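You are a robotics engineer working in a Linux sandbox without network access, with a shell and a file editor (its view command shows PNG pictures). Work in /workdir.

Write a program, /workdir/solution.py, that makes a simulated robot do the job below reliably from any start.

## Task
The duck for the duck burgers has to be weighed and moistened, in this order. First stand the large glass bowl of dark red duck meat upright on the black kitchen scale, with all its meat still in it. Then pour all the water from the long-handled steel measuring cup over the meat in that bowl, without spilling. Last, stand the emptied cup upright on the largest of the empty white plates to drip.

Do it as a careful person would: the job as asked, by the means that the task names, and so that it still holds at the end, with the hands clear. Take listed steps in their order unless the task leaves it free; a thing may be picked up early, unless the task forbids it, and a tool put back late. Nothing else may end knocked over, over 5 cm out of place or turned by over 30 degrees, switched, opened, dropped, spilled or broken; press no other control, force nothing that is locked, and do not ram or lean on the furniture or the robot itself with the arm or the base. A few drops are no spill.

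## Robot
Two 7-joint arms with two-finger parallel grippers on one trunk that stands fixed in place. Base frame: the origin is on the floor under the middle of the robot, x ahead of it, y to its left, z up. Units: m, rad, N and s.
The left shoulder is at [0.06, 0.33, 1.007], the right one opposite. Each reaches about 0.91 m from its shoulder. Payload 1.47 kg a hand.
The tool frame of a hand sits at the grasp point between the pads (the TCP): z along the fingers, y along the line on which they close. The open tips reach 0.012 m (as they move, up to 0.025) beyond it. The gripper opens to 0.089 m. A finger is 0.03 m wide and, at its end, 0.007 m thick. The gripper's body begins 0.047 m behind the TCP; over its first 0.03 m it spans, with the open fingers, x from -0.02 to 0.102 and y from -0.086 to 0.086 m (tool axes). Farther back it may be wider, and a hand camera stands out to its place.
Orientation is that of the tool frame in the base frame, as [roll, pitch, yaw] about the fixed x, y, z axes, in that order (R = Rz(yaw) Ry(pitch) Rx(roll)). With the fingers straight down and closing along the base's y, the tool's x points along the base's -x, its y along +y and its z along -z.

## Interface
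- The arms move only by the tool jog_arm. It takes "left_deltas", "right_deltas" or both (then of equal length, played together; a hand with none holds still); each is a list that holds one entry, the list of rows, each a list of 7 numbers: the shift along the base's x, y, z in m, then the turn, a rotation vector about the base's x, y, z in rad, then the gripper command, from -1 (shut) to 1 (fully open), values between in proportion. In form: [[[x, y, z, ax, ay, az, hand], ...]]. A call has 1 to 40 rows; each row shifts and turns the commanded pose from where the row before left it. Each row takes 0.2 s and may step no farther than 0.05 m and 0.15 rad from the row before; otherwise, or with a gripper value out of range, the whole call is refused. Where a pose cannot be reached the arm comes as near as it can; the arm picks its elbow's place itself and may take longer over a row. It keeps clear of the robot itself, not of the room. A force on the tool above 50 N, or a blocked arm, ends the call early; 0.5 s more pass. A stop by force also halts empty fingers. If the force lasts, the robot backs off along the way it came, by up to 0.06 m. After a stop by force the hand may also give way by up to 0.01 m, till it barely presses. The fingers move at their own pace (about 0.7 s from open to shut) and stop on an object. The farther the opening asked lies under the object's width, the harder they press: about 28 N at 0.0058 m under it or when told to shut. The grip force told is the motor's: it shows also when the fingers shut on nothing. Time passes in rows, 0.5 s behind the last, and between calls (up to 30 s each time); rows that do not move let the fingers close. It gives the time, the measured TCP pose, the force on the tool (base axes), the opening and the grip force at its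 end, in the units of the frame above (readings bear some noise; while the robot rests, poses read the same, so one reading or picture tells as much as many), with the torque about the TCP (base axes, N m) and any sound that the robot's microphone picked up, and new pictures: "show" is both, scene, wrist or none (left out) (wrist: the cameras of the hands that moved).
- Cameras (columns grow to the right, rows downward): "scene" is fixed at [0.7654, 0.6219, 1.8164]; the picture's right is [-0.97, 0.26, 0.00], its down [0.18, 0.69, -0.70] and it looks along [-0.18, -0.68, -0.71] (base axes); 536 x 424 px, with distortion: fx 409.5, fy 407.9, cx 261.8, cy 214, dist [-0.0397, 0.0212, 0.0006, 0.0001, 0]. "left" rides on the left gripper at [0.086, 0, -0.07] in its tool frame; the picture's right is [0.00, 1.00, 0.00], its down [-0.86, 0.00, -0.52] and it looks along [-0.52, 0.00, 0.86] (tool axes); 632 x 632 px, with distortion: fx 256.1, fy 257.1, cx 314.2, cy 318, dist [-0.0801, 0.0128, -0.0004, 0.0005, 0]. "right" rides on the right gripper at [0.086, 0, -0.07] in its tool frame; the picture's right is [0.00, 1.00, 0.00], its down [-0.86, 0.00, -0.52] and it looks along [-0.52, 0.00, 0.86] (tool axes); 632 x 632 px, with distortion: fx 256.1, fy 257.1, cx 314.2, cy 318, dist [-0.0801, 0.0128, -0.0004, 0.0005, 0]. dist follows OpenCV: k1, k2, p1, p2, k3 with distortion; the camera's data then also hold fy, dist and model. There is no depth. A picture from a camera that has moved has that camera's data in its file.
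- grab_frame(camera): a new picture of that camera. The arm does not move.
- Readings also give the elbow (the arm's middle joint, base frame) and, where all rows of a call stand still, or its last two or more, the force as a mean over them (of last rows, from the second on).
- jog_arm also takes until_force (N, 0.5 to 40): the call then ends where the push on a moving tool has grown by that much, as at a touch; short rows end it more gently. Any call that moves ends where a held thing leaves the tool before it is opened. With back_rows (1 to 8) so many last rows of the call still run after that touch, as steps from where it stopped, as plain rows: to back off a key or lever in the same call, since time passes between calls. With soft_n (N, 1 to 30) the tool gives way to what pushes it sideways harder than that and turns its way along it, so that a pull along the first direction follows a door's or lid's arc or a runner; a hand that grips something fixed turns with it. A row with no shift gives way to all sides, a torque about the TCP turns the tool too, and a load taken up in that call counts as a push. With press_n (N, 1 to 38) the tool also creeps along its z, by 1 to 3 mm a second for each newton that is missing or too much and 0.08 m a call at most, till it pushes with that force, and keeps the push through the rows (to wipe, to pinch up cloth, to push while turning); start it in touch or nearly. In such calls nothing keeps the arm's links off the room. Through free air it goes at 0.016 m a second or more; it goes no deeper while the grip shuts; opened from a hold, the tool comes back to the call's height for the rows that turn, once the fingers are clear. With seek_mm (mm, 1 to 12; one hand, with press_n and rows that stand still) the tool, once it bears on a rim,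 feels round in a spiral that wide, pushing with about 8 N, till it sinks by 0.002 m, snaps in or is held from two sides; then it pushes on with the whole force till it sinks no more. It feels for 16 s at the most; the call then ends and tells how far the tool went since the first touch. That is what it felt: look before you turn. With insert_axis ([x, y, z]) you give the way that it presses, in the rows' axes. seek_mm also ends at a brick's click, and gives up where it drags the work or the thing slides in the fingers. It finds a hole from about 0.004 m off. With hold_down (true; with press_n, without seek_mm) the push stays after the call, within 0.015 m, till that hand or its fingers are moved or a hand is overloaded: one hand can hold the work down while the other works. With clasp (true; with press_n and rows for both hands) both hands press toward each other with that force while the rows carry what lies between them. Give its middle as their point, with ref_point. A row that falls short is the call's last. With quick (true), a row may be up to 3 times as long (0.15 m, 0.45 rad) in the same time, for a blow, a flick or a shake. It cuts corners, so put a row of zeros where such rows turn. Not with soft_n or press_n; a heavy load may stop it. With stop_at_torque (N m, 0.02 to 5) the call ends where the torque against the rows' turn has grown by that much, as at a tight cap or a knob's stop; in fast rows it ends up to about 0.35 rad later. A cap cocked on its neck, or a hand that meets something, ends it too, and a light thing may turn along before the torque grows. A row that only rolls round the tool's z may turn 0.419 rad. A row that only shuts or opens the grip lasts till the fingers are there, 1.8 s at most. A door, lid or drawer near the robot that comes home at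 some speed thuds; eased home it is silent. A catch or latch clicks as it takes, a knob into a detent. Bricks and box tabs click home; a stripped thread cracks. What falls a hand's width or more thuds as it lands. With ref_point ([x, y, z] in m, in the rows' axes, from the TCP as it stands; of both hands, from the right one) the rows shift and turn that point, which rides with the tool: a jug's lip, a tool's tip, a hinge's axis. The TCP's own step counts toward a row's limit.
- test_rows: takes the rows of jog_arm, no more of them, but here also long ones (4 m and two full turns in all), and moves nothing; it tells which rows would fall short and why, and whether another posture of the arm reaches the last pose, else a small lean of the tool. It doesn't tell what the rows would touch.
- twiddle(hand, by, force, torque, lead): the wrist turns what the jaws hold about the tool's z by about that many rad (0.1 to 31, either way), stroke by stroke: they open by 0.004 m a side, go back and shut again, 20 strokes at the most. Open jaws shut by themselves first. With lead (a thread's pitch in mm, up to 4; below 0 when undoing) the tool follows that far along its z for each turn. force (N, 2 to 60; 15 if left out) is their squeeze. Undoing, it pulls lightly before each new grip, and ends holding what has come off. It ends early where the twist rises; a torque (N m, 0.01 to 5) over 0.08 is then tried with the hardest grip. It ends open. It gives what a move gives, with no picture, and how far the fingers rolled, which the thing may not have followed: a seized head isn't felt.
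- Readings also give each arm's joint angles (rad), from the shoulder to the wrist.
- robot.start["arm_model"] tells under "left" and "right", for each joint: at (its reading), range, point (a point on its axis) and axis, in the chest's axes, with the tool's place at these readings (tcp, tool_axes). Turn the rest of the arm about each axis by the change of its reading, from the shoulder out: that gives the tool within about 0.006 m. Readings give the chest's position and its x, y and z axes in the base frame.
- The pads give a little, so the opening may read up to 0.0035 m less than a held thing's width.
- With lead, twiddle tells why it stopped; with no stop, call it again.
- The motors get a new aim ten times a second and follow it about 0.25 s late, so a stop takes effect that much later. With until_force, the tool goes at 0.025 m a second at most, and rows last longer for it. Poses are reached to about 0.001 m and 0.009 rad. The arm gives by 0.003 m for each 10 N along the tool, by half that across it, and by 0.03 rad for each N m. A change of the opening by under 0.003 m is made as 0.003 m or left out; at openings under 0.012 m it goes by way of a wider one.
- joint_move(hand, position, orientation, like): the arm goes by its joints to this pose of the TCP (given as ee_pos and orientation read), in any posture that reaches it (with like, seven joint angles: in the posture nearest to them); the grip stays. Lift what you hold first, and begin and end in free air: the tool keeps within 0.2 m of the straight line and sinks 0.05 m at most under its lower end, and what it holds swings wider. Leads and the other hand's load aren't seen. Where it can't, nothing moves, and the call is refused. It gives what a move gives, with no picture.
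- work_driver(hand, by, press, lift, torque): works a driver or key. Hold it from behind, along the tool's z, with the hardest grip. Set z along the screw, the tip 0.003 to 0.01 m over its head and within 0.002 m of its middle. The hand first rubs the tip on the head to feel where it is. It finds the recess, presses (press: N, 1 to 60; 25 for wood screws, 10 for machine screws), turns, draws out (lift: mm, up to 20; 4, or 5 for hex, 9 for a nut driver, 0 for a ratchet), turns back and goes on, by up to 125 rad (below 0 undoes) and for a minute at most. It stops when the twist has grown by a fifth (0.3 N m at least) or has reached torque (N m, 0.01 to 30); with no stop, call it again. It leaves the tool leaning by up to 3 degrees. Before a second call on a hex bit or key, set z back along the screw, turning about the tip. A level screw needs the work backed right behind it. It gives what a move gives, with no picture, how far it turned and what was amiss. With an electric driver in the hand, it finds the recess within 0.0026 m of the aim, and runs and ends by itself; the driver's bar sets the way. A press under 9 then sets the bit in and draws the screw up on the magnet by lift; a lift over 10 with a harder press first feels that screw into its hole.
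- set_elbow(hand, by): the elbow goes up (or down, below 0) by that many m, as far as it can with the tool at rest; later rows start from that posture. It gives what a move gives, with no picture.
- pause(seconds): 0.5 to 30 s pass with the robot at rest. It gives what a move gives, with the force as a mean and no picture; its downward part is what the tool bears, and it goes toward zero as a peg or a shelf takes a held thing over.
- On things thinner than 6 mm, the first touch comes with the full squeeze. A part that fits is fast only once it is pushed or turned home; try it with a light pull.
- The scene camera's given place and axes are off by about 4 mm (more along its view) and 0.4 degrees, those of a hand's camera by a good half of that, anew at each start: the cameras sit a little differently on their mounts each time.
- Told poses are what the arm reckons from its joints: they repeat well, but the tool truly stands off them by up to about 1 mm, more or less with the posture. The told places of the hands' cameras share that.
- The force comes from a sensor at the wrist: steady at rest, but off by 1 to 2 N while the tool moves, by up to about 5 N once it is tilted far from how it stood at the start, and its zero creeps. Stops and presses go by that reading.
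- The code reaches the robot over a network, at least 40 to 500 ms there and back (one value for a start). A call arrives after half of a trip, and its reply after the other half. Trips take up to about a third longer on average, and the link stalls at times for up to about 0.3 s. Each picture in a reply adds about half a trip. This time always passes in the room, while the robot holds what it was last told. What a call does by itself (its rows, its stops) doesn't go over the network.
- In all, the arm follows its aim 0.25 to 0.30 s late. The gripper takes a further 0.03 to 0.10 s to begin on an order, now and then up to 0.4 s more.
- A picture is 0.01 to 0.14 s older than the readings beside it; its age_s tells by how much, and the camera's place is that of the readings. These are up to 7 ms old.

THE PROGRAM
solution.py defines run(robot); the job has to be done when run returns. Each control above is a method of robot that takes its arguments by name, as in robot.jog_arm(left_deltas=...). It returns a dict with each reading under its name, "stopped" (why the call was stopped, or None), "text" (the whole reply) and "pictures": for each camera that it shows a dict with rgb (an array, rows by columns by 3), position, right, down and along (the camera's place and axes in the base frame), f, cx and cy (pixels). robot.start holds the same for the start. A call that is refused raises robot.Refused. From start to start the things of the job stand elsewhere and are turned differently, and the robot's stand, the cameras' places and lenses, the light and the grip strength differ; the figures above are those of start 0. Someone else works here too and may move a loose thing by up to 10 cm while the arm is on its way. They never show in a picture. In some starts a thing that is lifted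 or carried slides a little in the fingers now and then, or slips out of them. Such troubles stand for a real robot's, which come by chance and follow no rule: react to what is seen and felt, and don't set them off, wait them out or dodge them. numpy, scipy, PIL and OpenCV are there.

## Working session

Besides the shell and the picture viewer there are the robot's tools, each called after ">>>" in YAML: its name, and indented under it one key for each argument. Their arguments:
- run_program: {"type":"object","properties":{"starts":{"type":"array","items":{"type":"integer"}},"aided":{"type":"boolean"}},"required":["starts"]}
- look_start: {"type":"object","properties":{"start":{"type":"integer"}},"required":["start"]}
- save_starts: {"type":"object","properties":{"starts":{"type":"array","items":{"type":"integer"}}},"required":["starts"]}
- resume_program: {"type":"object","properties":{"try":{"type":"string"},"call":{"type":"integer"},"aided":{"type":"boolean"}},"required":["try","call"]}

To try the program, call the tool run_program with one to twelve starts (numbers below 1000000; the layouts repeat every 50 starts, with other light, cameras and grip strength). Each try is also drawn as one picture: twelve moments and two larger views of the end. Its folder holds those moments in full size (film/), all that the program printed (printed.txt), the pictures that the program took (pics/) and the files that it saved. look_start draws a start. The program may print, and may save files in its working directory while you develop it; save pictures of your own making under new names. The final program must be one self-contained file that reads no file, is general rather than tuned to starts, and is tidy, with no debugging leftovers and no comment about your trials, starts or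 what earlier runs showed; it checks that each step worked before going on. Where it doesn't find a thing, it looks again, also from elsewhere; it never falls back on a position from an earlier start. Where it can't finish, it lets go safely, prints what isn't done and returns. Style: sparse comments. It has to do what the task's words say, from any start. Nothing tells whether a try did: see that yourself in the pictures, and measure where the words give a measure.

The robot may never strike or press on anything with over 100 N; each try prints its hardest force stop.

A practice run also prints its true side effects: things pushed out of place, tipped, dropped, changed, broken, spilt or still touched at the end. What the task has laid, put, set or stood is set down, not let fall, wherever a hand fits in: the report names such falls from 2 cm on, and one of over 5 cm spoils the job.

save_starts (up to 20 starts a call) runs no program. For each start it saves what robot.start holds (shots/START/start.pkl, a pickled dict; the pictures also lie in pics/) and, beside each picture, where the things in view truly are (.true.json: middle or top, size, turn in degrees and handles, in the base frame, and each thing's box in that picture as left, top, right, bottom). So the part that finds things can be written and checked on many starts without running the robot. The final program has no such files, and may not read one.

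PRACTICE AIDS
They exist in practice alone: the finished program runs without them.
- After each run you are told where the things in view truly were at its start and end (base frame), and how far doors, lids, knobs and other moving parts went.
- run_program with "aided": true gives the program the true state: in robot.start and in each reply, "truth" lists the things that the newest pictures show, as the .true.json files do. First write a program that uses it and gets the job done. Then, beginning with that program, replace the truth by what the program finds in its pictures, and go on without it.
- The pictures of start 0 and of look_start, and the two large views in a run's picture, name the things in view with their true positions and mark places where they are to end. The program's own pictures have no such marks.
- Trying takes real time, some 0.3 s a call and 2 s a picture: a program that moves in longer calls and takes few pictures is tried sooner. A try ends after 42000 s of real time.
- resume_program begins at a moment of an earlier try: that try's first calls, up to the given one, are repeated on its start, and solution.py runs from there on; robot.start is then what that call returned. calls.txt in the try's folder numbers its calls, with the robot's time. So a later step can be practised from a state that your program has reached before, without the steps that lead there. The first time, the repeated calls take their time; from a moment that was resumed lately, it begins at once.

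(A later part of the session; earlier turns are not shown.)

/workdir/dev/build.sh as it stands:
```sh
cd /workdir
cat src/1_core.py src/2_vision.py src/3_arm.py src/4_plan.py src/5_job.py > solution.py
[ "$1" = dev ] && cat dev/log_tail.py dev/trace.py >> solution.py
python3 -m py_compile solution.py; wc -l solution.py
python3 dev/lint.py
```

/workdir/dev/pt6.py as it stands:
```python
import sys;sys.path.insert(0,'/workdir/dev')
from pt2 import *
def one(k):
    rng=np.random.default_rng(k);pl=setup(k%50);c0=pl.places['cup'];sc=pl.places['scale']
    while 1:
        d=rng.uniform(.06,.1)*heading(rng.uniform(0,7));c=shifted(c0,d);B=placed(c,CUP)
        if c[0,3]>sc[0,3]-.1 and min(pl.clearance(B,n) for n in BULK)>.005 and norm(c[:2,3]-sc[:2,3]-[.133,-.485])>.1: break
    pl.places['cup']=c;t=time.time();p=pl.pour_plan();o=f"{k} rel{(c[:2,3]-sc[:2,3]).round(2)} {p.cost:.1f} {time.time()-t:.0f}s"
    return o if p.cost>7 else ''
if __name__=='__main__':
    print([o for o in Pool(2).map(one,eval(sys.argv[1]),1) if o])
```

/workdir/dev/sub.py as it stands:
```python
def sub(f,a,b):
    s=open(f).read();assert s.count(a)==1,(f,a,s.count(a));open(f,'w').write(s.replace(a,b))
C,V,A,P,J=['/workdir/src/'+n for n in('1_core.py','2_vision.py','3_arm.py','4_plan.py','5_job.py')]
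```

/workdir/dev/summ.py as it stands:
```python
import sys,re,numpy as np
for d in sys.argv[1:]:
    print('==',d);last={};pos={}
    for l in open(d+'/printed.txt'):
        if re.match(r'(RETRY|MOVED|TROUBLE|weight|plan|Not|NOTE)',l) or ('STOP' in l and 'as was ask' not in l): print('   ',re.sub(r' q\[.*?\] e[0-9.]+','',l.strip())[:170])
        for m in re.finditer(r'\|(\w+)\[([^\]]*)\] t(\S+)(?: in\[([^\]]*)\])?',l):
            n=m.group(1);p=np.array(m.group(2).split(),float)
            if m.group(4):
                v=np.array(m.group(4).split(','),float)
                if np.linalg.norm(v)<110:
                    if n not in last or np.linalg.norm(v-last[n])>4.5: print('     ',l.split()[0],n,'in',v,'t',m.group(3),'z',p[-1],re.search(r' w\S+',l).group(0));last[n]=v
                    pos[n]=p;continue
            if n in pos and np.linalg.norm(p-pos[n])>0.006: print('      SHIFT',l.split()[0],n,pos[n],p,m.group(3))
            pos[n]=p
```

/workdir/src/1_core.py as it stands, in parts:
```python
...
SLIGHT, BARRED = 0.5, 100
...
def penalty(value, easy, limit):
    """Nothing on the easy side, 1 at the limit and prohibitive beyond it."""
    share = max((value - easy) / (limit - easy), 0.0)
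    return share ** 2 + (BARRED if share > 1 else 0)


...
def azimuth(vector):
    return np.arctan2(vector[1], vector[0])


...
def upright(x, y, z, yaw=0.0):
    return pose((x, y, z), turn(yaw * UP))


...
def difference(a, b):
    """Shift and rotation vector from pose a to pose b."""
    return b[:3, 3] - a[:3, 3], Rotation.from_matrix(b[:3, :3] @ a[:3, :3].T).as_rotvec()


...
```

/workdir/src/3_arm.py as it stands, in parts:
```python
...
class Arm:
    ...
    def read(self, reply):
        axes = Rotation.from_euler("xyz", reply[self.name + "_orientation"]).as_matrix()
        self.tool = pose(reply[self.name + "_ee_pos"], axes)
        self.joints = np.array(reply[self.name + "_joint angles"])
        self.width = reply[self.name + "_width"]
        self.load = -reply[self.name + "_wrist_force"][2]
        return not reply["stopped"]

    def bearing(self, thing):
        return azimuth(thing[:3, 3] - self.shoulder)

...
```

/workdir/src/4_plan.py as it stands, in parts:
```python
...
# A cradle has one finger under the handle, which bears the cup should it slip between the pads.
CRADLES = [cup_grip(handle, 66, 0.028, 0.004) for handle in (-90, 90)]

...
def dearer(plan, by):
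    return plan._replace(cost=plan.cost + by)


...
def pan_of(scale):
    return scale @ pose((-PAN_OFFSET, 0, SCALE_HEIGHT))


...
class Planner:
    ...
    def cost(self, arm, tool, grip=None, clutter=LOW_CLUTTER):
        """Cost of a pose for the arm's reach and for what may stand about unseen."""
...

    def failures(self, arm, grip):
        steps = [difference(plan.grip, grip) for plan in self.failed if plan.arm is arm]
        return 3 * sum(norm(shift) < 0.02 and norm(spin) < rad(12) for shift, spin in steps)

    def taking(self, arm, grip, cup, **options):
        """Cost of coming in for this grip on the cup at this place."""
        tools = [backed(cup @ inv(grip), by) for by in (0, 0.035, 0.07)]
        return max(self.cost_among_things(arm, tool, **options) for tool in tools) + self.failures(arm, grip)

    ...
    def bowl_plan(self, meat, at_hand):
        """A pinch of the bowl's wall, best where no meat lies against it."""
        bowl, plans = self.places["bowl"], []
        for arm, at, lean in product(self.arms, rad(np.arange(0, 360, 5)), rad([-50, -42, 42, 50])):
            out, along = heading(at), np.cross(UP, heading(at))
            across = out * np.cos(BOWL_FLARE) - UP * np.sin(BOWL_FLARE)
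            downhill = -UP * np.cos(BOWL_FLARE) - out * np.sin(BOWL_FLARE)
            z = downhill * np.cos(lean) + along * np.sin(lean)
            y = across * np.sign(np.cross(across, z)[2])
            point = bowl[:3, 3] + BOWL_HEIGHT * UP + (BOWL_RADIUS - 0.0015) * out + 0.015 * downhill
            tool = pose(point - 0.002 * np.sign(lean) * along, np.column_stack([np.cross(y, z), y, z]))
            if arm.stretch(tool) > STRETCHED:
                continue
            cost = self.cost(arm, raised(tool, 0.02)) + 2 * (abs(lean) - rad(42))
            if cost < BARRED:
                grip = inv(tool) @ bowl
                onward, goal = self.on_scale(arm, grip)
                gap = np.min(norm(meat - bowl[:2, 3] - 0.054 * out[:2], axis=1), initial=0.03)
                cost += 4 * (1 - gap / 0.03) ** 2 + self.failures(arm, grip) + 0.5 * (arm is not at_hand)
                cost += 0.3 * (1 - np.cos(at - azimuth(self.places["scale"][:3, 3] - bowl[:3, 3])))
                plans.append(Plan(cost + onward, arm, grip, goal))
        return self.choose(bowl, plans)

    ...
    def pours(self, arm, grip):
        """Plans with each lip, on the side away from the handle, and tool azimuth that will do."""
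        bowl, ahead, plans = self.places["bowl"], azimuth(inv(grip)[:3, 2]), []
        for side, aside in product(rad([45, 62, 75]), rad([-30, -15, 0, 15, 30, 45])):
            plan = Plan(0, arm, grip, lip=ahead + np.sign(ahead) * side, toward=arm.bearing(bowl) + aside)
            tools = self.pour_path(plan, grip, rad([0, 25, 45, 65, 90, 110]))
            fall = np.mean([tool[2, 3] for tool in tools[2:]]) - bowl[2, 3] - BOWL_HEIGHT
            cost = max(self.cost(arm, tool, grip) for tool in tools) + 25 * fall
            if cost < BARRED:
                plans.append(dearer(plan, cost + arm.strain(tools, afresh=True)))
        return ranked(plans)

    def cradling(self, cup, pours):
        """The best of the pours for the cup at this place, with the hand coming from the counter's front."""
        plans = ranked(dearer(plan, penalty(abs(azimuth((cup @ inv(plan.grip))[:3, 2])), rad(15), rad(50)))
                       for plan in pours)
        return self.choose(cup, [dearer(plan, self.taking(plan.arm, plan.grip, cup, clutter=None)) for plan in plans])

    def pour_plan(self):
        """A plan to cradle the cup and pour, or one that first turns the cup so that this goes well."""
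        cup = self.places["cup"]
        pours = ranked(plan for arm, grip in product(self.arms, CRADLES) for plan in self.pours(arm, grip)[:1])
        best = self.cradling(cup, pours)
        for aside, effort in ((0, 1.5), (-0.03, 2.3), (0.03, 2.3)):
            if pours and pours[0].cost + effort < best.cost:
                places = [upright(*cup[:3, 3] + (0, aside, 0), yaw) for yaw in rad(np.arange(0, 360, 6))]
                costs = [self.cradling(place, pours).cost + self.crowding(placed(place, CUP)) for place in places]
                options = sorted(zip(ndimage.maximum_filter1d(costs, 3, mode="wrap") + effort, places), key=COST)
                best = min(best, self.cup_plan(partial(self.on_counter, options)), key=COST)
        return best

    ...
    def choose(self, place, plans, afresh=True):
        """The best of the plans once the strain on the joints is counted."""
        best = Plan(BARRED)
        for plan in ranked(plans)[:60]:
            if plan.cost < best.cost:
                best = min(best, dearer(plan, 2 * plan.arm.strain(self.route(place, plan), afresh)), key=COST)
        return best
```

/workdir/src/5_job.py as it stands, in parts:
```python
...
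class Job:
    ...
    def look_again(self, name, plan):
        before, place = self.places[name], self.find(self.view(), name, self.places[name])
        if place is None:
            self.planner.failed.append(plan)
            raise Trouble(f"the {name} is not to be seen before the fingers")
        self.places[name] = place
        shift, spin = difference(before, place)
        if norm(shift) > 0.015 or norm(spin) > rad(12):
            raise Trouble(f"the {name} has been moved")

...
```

```bash
cd /workdir && python3 - <<'EOF'
import sys;sys.path.insert(0,'/workdir/dev')
from sub import *
sub(P,'''        for aside, effort in ((0, 1.5), (-0.03, 2.3), (0.03, 2.3)):
            if pours and pours[0].cost + effort < best.cost:
                places = [upright(*cup[:3, 3] + (0, aside, 0), yaw) for yaw in rad(np.arange(0, 360, 6))]
''','''        abreast = np.clip(pan_of(self.places["scale"])[0, 3] - cup[0, 3], -0.06, 0.06)
        for x, y in (*product([0], (0, -0.03, 0.03)), *product([abreast], (0, -0.05, 0.05))):
            effort = 1.5 + 30 * np.hypot(x, y)
            if pours and pours[0].cost + effort < best.cost:
                places = [upright(*cup[:3, 3] + (x, y, 0), yaw) for yaw in rad(np.arange(0, 360, 6))]
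''')
sub(P,'''            cost = max(self.cost(arm, tool, grip) for tool in tools) + 25 * fall
''','''            cost = max(self.cost(arm, tool, grip) for tool in tools) + 25 * fall + 1.5 * np.cos(side)
''')
sub(P,'''"""Plans with each lip, on the side away from the handle, and tool azimuth that will do."""''',
'''"""Plans with each tool azimuth and lip that will do, best with a finger under the tipped cup."""''')
sub(P,"66, 0.028, 0.004)","66, 0.028, 0.003)")
EOF
sh dev/build.sh dev; OMP_NUM_THREADS=1 python3 dev/pt6.py "[2,5,13,19,41]"
```

```text
1218 solution.py
undefined set() | unused set()
bad attr set() | long []
['13 rel[ 0.05 -0.36] 13.2 22s', '41 rel[ 0.09 -0.2 ] 8.4 15s']
```

>>> run_program:
  starts: [66,69,72,74,77,80,86,91]
  aided: true

```text
start 66: the program ran to its end; ended at 219 s after 125 calls; force stops 0; side effects: none; picture: runs/026_start66/film.png
truly, at the start (base frame, m): large glass bowl middle [0.92, -0.219, 0.968], turned 90.0 degrees; kitchen scale pan top [0.617, 0.265, 0.948], turned 90.0 degrees; measuring cup middle [0.58, 0.074, 0.956], turned -78.0 degrees; side plate top [0.783, 0.054, 0.936], turned 1.0 degrees; tomato ketchup bottle flip lid middle [0.565, 0.44, 1.13], turned to -0.0 degrees (shut 0.0, open 150.0); tomato ketchup bottle middle [0.565, 0.44, 1.028], turned 90.0 degrees; kitchen scale middle [0.635, 0.265, 0.939], turned 90.0 degrees; half burger wrapper middle [0.686, -0.679, 0.947], its own corners [[0.684, -0.664, 0.934], [0.694, -0.667, 0.936], [0.698, -0.711, 0.93], [0.692, -0.713, 0.93]], 39% lying open; beef burger half middle [0.689, -0.704, 0.948]; beef burger half middle [0.69, -0.738, 0.948]
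truly, at the end (base frame, m): large glass bowl middle [0.619, 0.271, 0.986], turned 129.0 degrees; kitchen scale pan top [0.617, 0.265, 0.948], turned 90.0 degrees; measuring cup middle [0.744, 0.044, 0.962], turned -163.0 degrees; side plate top [0.783, 0.054, 0.936], turned 1.0 degrees; tomato ketchup bottle flip lid middle [0.565, 0.44, 1.13], turned to -0.0 degrees (shut 0.0, open 150.0); duck meat piece middle [0.591, 0.25, 0.991]; tomato ketchup bottle middle [0.565, 0.44, 1.028], turned 90.0 degrees; duck meat piece middle [0.646, 0.291, 0.989]; duck meat piece middle [0.618, 0.271, 0.966]; kitchen scale middle [0.635, 0.265, 0.939], turned 90.0 degrees; kitchen scale tare button middle [0.721, 0.32, 0.949], slid to -0.0 (shut 0.0, open 0.002); mild mustard bottle middle [0.56, 0.54, 1.022], turned 90.0 degrees; bun heel middle [0.83, 0.304, 0.938]
truly, parts that move: tomato ketchup bottle flip lid turns from 0 (shut) to 150 (open) degrees: -0 at the start, -0 to -0 on the way, -0 at the end; scoop thumb lever turns from 0 (shut) to 12 (open) degrees: -0 at the start, -0 to -0 on the way, -0 at the end; kitchen scale tare button slides from 0 (shut) to 2 (open) mm: -0 at the start, -0 to -0 on the way, -0 at the end
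0 err[0, -2]
  215.6 jog_a l p[0.524 0.283 1.127] q[0.6 -0.7 -0.5 2.5 -0.7 0.4 0.5] e1.27 w0.0887 g0.1 f[0.8 -0.2 -0.2]
  pic 40 left g/advance/inspect_bowl/inspect
  see bowl 0.88 [0.618, 0.269, 0.945] yaw0 err[-1, -2]
  meat 912
  pic 41 left g/advance/glance
  see cup 0.95 [0.793, 0.048, 0.926] yaw-164 err[7, -9]
  218.5 jog_a l p[0.523 0.283 1.231] q[0.7 -0.7 -0.4 2.2 -0.6 0.7 0.4] e1.27 w0.0887 g0.1 f[0.6 0.3 -0.5]
The bowl is on the scale, the water is poured and the cup is on the plate.

start 69: the program ran to its end; ended at 626 s after 290 calls; force stops 0; side effects: none; picture: runs/026_start69/film.png
truly, at the start (base frame, m): large glass bowl middle [0.92, -0.319, 0.968], turned 90.0 degrees; kitchen scale pan top [0.617, 0.165, 0.948], turned 90.0 degrees; measuring cup middle [0.683, -0.033, 0.956], turned -99.0 degrees; side plate top [0.85, 0.01, 0.936], turned 90.0 degrees; tomato ketchup bottle flip lid middle [0.565, 0.34, 1.13], turned to -0.0 degrees (shut 0.0, open 150.0); tomato ketchup bottle middle [0.565, 0.34, 1.028], turned 90.0 degrees; kitchen scale middle [0.635, 0.165, 0.939], turned 90.0 degrees; mild mustard bottle middle [0.56, 0.44, 1.022], turned 90.0 degrees
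truly, at the end (base frame, m): large glass bowl middle [0.625, 0.17, 0.986], turned 146.0 degrees; kitchen scale pan top [0.617, 0.165, 0.948], turned 90.0 degrees; measuring cup middle [0.711, -0.023, 0.956], turned -54.0 degrees; side plate top [0.85, 0.01, 0.936], turned 90.0 degrees; duck meat piece middle [0.611, 0.139, 0.991]; tomato ketchup bottle flip lid middle [0.565, 0.34, 1.13], turned to -0.0 degrees (shut 0.0, open 150.0); duck meat piece middle [0.628, 0.169, 0.966]; duck meat piece middle [0.647, 0.197, 0.989]; kitchen scale middle [0.635, 0.165, 0.939], turned 90.0 degrees; glass herb bowl middle [0.635, -0.3, 0.958], turned 90.0 degrees; mild mustard bottle middle [0.56, 0.44, 1.022], turned 90.0 degrees; pepper mill middle [0.56, 0.62, 1.02], turned 90.0 degrees; side plate middle [0.85, 0.01, 0.94], turned 90.0 degrees; tomato ketchup bottle middle [0.565, 0.34, 1.028], turned 90.0 degrees; duck fat piece middle [0.742, -0.313, 0.967]; salt shaker middle [0.56, 0.54, 0.974], turned 90.0 degrees
truly, parts that move: tomato ketchup bottle flip lid turns from 0 (shut) to 150 (open) degrees: -0 at the start, -0 to -0 on the way, -0 at the end; scoop thumb lever turns from 0 (shut) to 12 (open) degrees: -0 at the start, -0 to -0 on the way, -0 at the end; kitchen scale tare button slides from 0 (shut) to 2 (open) mm: -0 at the start, -0 to -0 on the way, -0 at the end
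01, 0.928] yaw-55 err[-2, -2]
RETRY advance the cup could not be taken this way
  619.5 pause r p[0.644 -0.018 0.999] q[0.5 0.3 0.0 1.9 2.6 0.2 -2.6] e1.28 w0.0888 g0.0 f[-0.5 0.8 0.3]
  622.4 jog_a r p[0.599 -0.05 1.053] q[0.5 0.0 0.1 2.0 2.3 0.1 -2.4] e1.30 w0.0888 g0.1 f[-0.1 0.8 0.2]
  625.3 jog_a r p[0.599 -0.05 1.23] q[0.3 -0.2 0.2 2.0 0.7 0.2 -0.8] e1.30 w0.0888 g0.0 f[-0.3 0.9 0.3]
Not done: pour the water over the meat; stand the cup on the plate (the cup could not be taken this way).

start 72: the program ran to its end; ended at 434 s after 208 calls; force stops 0; side effects: none; picture: runs/026_start72/film.png
truly, at the start (base frame, m): large glass bowl middle [0.92, -0.319, 0.968], turned 90.0 degrees; kitchen scale pan top [0.617, 0.165, 0.948], turned 90.0 degrees; measuring cup middle [0.621, -0.031, 0.956], turned -119.0 degrees; side plate top [0.85, 0.01, 0.936], turned 90.0 degrees; tomato ketchup bottle flip lid middle [0.565, 0.34, 1.13], turned to -0.0 degrees (shut 0.0, open 150.0); tomato ketchup bottle middle [0.565, 0.34, 1.028], turned 90.0 degrees
truly, at the end (base frame, m): large glass bowl middle [0.618, 0.166, 0.986], turned 130.0 degrees; kitchen scale pan top [0.617, 0.165, 0.948], turned 90.0 degrees; measuring cup middle [0.805, -0.016, 0.962], turned -148.0 degrees; side plate top [0.85, 0.01, 0.936], turned 90.0 degrees; duck meat piece middle [0.591, 0.145, 0.991]; tomato ketchup bottle flip lid middle [0.565, 0.34, 1.13], turned to -0.0 degrees (shut 0.0, open 150.0); duck meat piece middle [0.645, 0.187, 0.989]; duck meat piece middle [0.617, 0.166, 0.966]; kitchen scale middle [0.635, 0.165, 0.939], turned 90.0 degrees; tomato ketchup bottle middle [0.565, 0.34, 1.028], turned 90.0 degrees; kitchen scale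 tare button middle [0.721, 0.22, 0.949], slid to -0.0 (shut 0.0, open 0.002); mild mustard bottle middle [0.56, 0.44, 1.022], turned 90.0 degrees; pepper mill middle [0.56, 0.62, 1.02], turned 90.0 degrees; salt shaker middle [0.56, 0.54, 0.974], turned 90.0 degrees; bun heel middle [0.83, 0.205, 0.938]; side plate middle [0.85, 0.01, 0.94], turned 90.0 degrees
truly, parts that move: tomato ketchup bottle flip lid turns from 0 (shut) to 150 (open) degrees: -0 at the start, -0 to -0 on the way, -0 at the end; scoop thumb lever turns from 0 (shut) to 12 (open) degrees: -0 at the start, -0 to -0 on the way, -0 at the end; kitchen scale tare button slides from 0 (shut) to 2 (open) mm: -0 at the start, -0 to -0 on the way, -0 at the end
3] yaw0 err[3, 1]
  429.9 jog_a r p[0.549 0.104 1.126] q[0.5 0.1 0.2 1.9 -0.1 0.3 0.0] e1.30 w0.0887 g0.0 f[1.7 0.9 0.1]
  pic 63 right g/advance/inspect_bowl/inspect
  see bowl 0.94 [0.619, 0.167, 0.947] yaw0 err[1, 1]
  meat 919
  pic 64 right g/advance/glance
  see cup 1.03 [0.855, 0.006, 0.926] yaw-150 err[13, -2]
  433.8 jog_a r p[0.548 0.104 1.231] q[0.5 0.0 0.2 1.7 -0.0 0.6 0.0] e1.30 w0.0887 g0.1 f[1.3 0.5 -0.3]
The bowl is on the scale, the water is poured and the cup is on the plate.

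start 74: the program ran to its end; ended at 279 s after 145 calls; force stops 0; side effects: none; picture: runs/026_start74/film.png
truly, at the start (base frame, m): large glass bowl middle [0.92, -0.269, 0.968], turned 90.0 degrees; kitchen scale pan top [0.617, 0.215, 0.948], turned 90.0 degrees; measuring cup middle [0.607, -0.063, 0.956], turned 52.0 degrees; side plate top [0.834, -0.052, 0.936], turned -81.0 degrees; tomato ketchup bottle flip lid middle [0.565, 0.39, 1.13], turned to -0.0 degrees (shut 0.0, open 150.0); tomato ketchup bottle middle [0.565, 0.39, 1.028], turned 90.0 degrees; kitchen scale middle [0.635, 0.215, 0.939], turned 90.0 degrees
truly, at the end (base frame, m): large glass bowl middle [0.618, 0.22, 0.986], turned 127.0 degrees; kitchen scale pan top [0.617, 0.215, 0.948], turned 90.0 degrees; measuring cup middle [0.852, -0.091, 0.962], turned -65.0 degrees; side plate top [0.834, -0.052, 0.936], turned -81.0 degrees; tomato ketchup bottle flip lid middle [0.565, 0.39, 1.13], turned to -0.0 degrees (shut 0.0, open 150.0); duck meat piece middle [0.59, 0.2, 0.991]; tomato ketchup bottle middle [0.565, 0.39, 1.028], turned 90.0 degrees; duck meat piece middle [0.646, 0.239, 0.989]; duck meat piece middle [0.617, 0.22, 0.966]; kitchen scale middle [0.635, 0.215, 0.939], turned 90.0 degrees; mild mustard bottle middle [0.56, 0.49, 1.022], turned 90.0 degrees; kitchen scale tare button middle [0.721, 0.27, 0.949], slid to -0.0 (shut 0.0, open 0.002); bun heel middle [0.83, 0.255, 0.938]; salt shaker middle [0.56, 0.59, 0.974], turned 90.0 degrees
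truly, parts that move: tomato ketchup bottle flip lid turns from 0 (shut) to 150 (open) degrees: -0 at the start, -0 to -0 on the way, -0 at the end; scoop thumb lever turns from 0 (shut) to 12 (open) degrees: -0 at the start, -0 to -0 on the way, -0 at the end; kitchen scale tare button slides from 0 (shut) to 2 (open) mm: -0 at the start, -0 to -0 on the way, -0 at the end
 yaw0 err[0, 1]
  276.1 jog_a l p[0.522 0.238 1.127] q[0.5 -0.6 -0.3 2.5 -0.4 0.3 0.3] e1.28 w0.0889 g0.0 f[0.0 -0.1 0.0]
  pic 47 left g/advance/inspect_bowl/inspect
  see bowl 0.85 [0.618, 0.221, 0.949] yaw0 err[0, 1]
  meat 907
  pic 48 left g/advance/glance
  see cup 0.99 [0.846, -0.061, 0.926] yaw-66 err[13, -9]
  279.1 jog_a l p[0.523 0.237 1.23] q[0.6 -0.6 -0.3 2.2 -0.3 0.6 0.2] e1.28 w0.0889 g0.0 f[0.2 -0.3 0.1]
The bowl is on the scale, the water is poured and the cup is on the plate.

start 77: the program ran to its end; ended at 294 s after 161 calls; force stops 0; side effects: none; picture: runs/026_start77/film.png
truly, at the start (base frame, m): large glass bowl middle [0.778, -0.188, 0.968], turned -102.0 degrees; kitchen scale pan top [0.467, 0.265, 0.948], turned 90.0 degrees; measuring cup middle [0.458, 0.073, 0.956], turned -17.0 degrees; side plate top [0.7, 0.11, 0.936], turned 90.0 degrees; tomato ketchup bottle flip lid middle [0.415, 0.44, 1.13], turned to -0.0 degrees (shut 0.0, open 150.0); tomato ketchup bottle middle [0.415, 0.44, 1.028], turned 90.0 degrees; kitchen scale middle [0.485, 0.265, 0.939], turned 90.0 degrees; kitchen scale tare button middle [0.571, 0.32, 0.949], slid to -0.0 (shut 0.0, open 0.002); mild mustard bottle middle [0.41, 0.54, 1.022], turned 90.0 degrees
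truly, at the end (base frame, m): large glass bowl middle [0.471, 0.271, 0.986], turned -11.0 degrees; kitchen scale pan top [0.467, 0.265, 0.948], turned 90.0 degrees; measuring cup middle [0.724, 0.074, 0.962], turned -58.0 degrees; side plate top [0.7, 0.11, 0.936], turned 90.0 degrees; tomato ketchup bottle flip lid middle [0.415, 0.44, 1.13], turned to -0.0 degrees (shut 0.0, open 150.0); duck meat piece middle [0.478, 0.304, 0.991]; duck meat piece middle [0.463, 0.237, 0.989]; tomato ketchup bottle middle [0.415, 0.44, 1.028], turned 90.0 degrees; duck meat piece middle [0.472, 0.271, 0.966]; kitchen scale middle [0.485, 0.265, 0.939], turned 90.0 degrees; mild mustard bottle middle [0.41, 0.54, 1.022], turned 90.0 degrees; kitchen scale tare button middle [0.571, 0.32, 0.949], slid to -0.0 (shut 0.0, open 0.002); bun heel middle [0.68, 0.304, 0.938]; processor start key middle [0.725, -0.599, 1.044], slid to -0.0 (shut 0.0, open 0.002); half burger wrapper middle [0.536, -0.679, 0.947], its own corners [[0.534, -0.664, 0.934], [0.544, -0.667, 0.936], [0.548, -0.711, 0.93], [0.542, -0.713, 0.93]], 39% lying open
truly, parts that move: tomato ketchup bottle flip lid turns from 0 (shut) to 150 (open) degrees: -0 at the start, -0 to -0 on the way, -0 at the end; kitchen scale tare button slides from 0 (shut) to 2 (open) mm: -0 at the start, -0 to -0 on the way, -0 at the end; scoop thumb lever turns from 0 (shut) to 12 (open) degrees: -0 at the start, -0 to -0 on the way, -0 at the end; processor start key slides from 0 (shut) to 2 (open) mm: -0 at the start, -0 to -0 on the way, -0 at the end
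2] yaw0 err[0, 1]
  290.9 jog_a l p[0.376 0.29 1.126] q[0.3 -1.3 -0.1 2.8 -0.2 0.7 0.2] e1.15 w0.0888 g0.1 f[0.5 -0.6 1.1]
  pic 49 left g/advance/inspect_bowl/inspect
  see bowl 0.94 [0.469, 0.272, 0.949] yaw0 err[-2, 1]
  meat 969
  pic 50 left g/advance/glance
  see cup 1.03 [0.713, 0.105, 0.927] yaw-58 err[12, -6]
  293.8 jog_a l p[0.376 0.29 1.23] q[0.3 -1.1 -0.1 2.5 -0.2 0.9 0.1] e1.18 w0.0888 g0.1 f[0.5 -0.6 0.8]
The bowl is on the scale, the water is poured and the cup is on the plate.

start 80: the program ran to its end; ended at 265 s after 120 calls; force stops 0; side effects: none; picture: runs/026_start80/film.png
truly, at the start (base frame, m): large glass bowl middle [0.92, -0.319, 0.968], turned 90.0 degrees; kitchen scale pan top [0.617, 0.165, 0.948], turned 90.0 degrees; measuring cup middle [0.639, -0.059, 0.956], turned -83.0 degrees; side plate top [0.85, 0.01, 0.936], turned 90.0 degrees; tomato ketchup bottle flip lid middle [0.565, 0.34, 1.13], turned to -0.0 degrees (shut 0.0, open 150.0); tomato ketchup bottle middle [0.565, 0.34, 1.028], turned 90.0 degrees; kitchen scale middle [0.635, 0.165, 0.939], turned 90.0 degrees; glass herb bowl middle [0.635, -0.3, 0.958], turned 90.0 degrees; mild mustard bottle middle [0.56, 0.44, 1.022], turned 90.0 degrees
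truly, at the end (base frame, m): large glass bowl middle [0.616, 0.167, 0.986], turned 145.0 degrees; kitchen scale pan top [0.617, 0.165, 0.948], turned 90.0 degrees; measuring cup middle [0.807, -0.017, 0.962], turned -144.0 degrees; side plate top [0.85, 0.01, 0.936], turned 90.0 degrees; duck meat piece middle [0.596, 0.139, 0.991]; tomato ketchup bottle flip lid middle [0.565, 0.34, 1.13], turned to -0.0 degrees (shut 0.0, open 150.0); duck meat piece middle [0.637, 0.194, 0.989]; duck meat piece middle [0.615, 0.167, 0.966]; kitchen scale middle [0.635, 0.165, 0.939], turned 90.0 degrees; tomato ketchup bottle middle [0.565, 0.34, 1.028], turned 90.0 degrees; kitchen scale tare button middle [0.721, 0.22, 0.949], slid to -0.0 (shut 0.0, open 0.002); mild mustard bottle middle [0.56, 0.44, 1.022], turned 90.0 degrees; pepper mill middle [0.56, 0.62, 1.02], turned 90.0 degrees; salt shaker middle [0.56, 0.54, 0.974], turned 90.0 degrees; bun heel middle [0.83, 0.204, 0.938]; side plate middle [0.85, 0.01, 0.94], turned 90.0 degrees
truly, parts that move: tomato ketchup bottle flip lid turns from 0 (shut) to 150 (open) degrees: -0 at the start, -0 to -0 on the way, -0 at the end; scoop thumb lever turns from 0 (shut) to 12 (open) degrees: -0 at the start, -0 to -0 on the way, -0 at the end; kitchen scale tare button slides from 0 (shut) to 2 (open) mm: -0 at the start, -0 to -0 on the way, -0 at the end
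] yaw0 err[-1, 2]
  260.6 jog_a r p[0.545 0.104 1.127] q[1.7 0.1 -1.0 1.9 0.2 0.3 -0.2] e1.29 w0.0888 g0.0 f[-0.1 0.2 0.5]
  pic 42 right g/advance/inspect_bowl/inspect
  see bowl 0.90 [0.614, 0.169, 0.951] yaw0 err[-2, 2]
  meat 939
  pic 43 right g/advance/glance
  see cup 1.03 [0.848, 0.008, 0.929] yaw-145 err[6, 0]
  265.2 jog_a r p[0.546 0.105 1.23] q[1.7 0.1 -1.0 1.7 0.1 0.6 -0.1] e1.30 w0.0888 g0.1 f[0.0 0.3 0.5]
The bowl is on the scale, the water is poured and the cup is on the plate.

start 86: the program ran to its end; ended at 280 s after 140 calls; force stops 0; side effects: none; picture: runs/026_start86/film.png
truly, at the start (base frame, m): large glass bowl middle [0.92, -0.219, 0.968], turned 90.0 degrees; kitchen scale pan top [0.617, 0.265, 0.948], turned 90.0 degrees; measuring cup middle [0.647, -0.067, 0.956], turned -6.0 degrees; side plate top [0.85, 0.11, 0.936], turned 90.0 degrees; tomato ketchup bottle flip lid middle [0.565, 0.44, 1.13], turned to -0.0 degrees (shut 0.0, open 150.0); tomato ketchup bottle middle [0.565, 0.44, 1.028], turned 90.0 degrees; glass herb bowl middle [0.635, -0.2, 0.958], turned 90.0 degrees; kitchen scale middle [0.635, 0.265, 0.939], turned 90.0 degrees
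truly, at the end (base frame, m): large glass bowl middle [0.618, 0.269, 0.986], turned 129.0 degrees; kitchen scale pan top [0.617, 0.265, 0.948], turned 90.0 degrees; measuring cup middle [0.876, 0.073, 0.962], turned -55.0 degrees; side plate top [0.85, 0.11, 0.936], turned 90.0 degrees; tomato ketchup bottle flip lid middle [0.565, 0.44, 1.13], turned to -0.0 degrees (shut 0.0, open 150.0); duck meat piece middle [0.591, 0.248, 0.991]; tomato ketchup bottle middle [0.565, 0.44, 1.028], turned 90.0 degrees; duck meat piece middle [0.646, 0.289, 0.989]; duck meat piece middle [0.617, 0.269, 0.966]; kitchen scale middle [0.635, 0.265, 0.939], turned 90.0 degrees; kitchen scale tare button middle [0.721, 0.32, 0.949], slid to -0.0 (shut 0.0, open 0.002); mild mustard bottle middle [0.56, 0.54, 1.022], turned 90.0 degrees; bun heel middle [0.83, 0.305, 0.938]
truly, parts that move: tomato ketchup bottle flip lid turns from 0 (shut) to 150 (open) degrees: -0 at the start, -0 to -0 on the way, -0 at the end; scoop thumb lever turns from 0 (shut) to 12 (open) degrees: -0 at the start, -0 to -0 on the way, -0 at the end; kitchen scale tare button slides from 0 (shut) to 2 (open) mm: -0 at the start, -0 to -0 on the way, -0 at the end
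] yaw0 err[1, -3]
  277.2 jog_a l p[0.525 0.278 1.126] q[-0.0 -0.6 0.1 2.5 0.2 0.3 -0.2] e1.28 w0.0887 g0.0 f[0.5 0.0 0.2]
  pic 47 left g/advance/inspect_bowl/inspect
  see bowl 0.86 [0.618, 0.266, 0.947] yaw0 err[0, -3]
  meat 905
  pic 48 left g/advance/glance
  see cup 1.02 [0.86, 0.101, 0.928] yaw-54 err[9, -8]
  280.3 jog_a l p[0.524 0.278 1.231] q[-0.1 -0.6 0.1 2.2 0.2 0.6 -0.1] e1.28 w0.0887 g0.0 f[0.0 0.0 -0.3]
The bowl is on the scale, the water is poured and the cup is on the plate.

start 91: the program ran to its end; ended at 329 s after 183 calls; force stops 0; side effects: none; picture: runs/026_start91/film.png
truly, at the start (base frame, m): large glass bowl middle [0.92, -0.219, 0.968], turned 90.0 degrees; kitchen scale pan top [0.617, 0.265, 0.948], turned 90.0 degrees; measuring cup middle [0.635, 0.075, 0.956], turned -148.0 degrees; side plate top [0.856, -0.008, 0.936], turned 0.0 degrees; tomato ketchup bottle flip lid middle [0.565, 0.44, 1.13], turned to -0.0 degrees (shut 0.0, open 150.0); tomato ketchup bottle middle [0.565, 0.44, 1.028], turned 90.0 degrees; glass herb bowl middle [0.635, -0.2, 0.958], turned 90.0 degrees; kitchen scale middle [0.635, 0.265, 0.939], turned 90.0 degrees
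truly, at the end (base frame, m): large glass bowl middle [0.616, 0.27, 0.986], turned 136.0 degrees; kitchen scale pan top [0.617, 0.265, 0.948], turned 90.0 degrees; measuring cup middle [0.82, -0.05, 0.962], turned -119.0 degrees; side plate top [0.856, -0.008, 0.936], turned 0.0 degrees; duck meat piece middle [0.592, 0.246, 0.991]; tomato ketchup bottle flip lid middle [0.565, 0.44, 1.13], turned to -0.0 degrees (shut 0.0, open 150.0); duck meat piece middle [0.641, 0.294, 0.989]; duck meat piece middle [0.615, 0.27, 0.966]; kitchen scale middle [0.635, 0.265, 0.939], turned 90.0 degrees; tomato ketchup bottle middle [0.565, 0.44, 1.028], turned 90.0 degrees; kitchen scale tare button middle [0.721, 0.32, 0.949], slid to -0.0 (shut 0.0, open 0.002); mild mustard bottle middle [0.56, 0.54, 1.022], turned 90.0 degrees; bun heel middle [0.83, 0.305, 0.938]; salt shaker middle [0.56, 0.64, 0.974], turned 90.0 degrees; pepper mill middle [0.56, 0.72, 1.02], turned 90.0 degrees
truly, parts that move: tomato ketchup bottle flip lid turns from 0 (shut) to 150 (open) degrees: -0 at the start, -0 to -0 on the way, -0 at the end; scoop thumb lever turns from 0 (shut) to 12 (open) degrees: -0 at the start, -0 to -0 on the way, -0 at the end; kitchen scale tare button slides from 0 (shut) to 2 (open) mm: -0 at the start, -0 to -0 on the way, -0 at the end
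.0888 g0.2 f[-0.7 0.3 1.1]
  pic 59 right g/advance/inspect_bowl/inspect
  see bowl 0.91 [0.615, 0.269, 0.953] yaw0 err[-1, -1]
  meat 957
  pic 60 right g/advance/glance
  see cup 0.58 [0.849, -0.021, 0.93] yaw111 err[8, -9] MISS
  pic 61 left g/advance/glance
  see cup 0.95 [0.851, -0.026, 0.926] yaw-119 err[10, -14]
  329.1 jog_a r p[0.552 0.2 1.229] q[1.0 0.3 -0.2 1.3 0.1 0.6 -0.1] e1.27 w0.0888 g0.1 f[-0.7 0.6 0.1]
The bowl is on the scale, the water is poured and the cup is on the plate.
```

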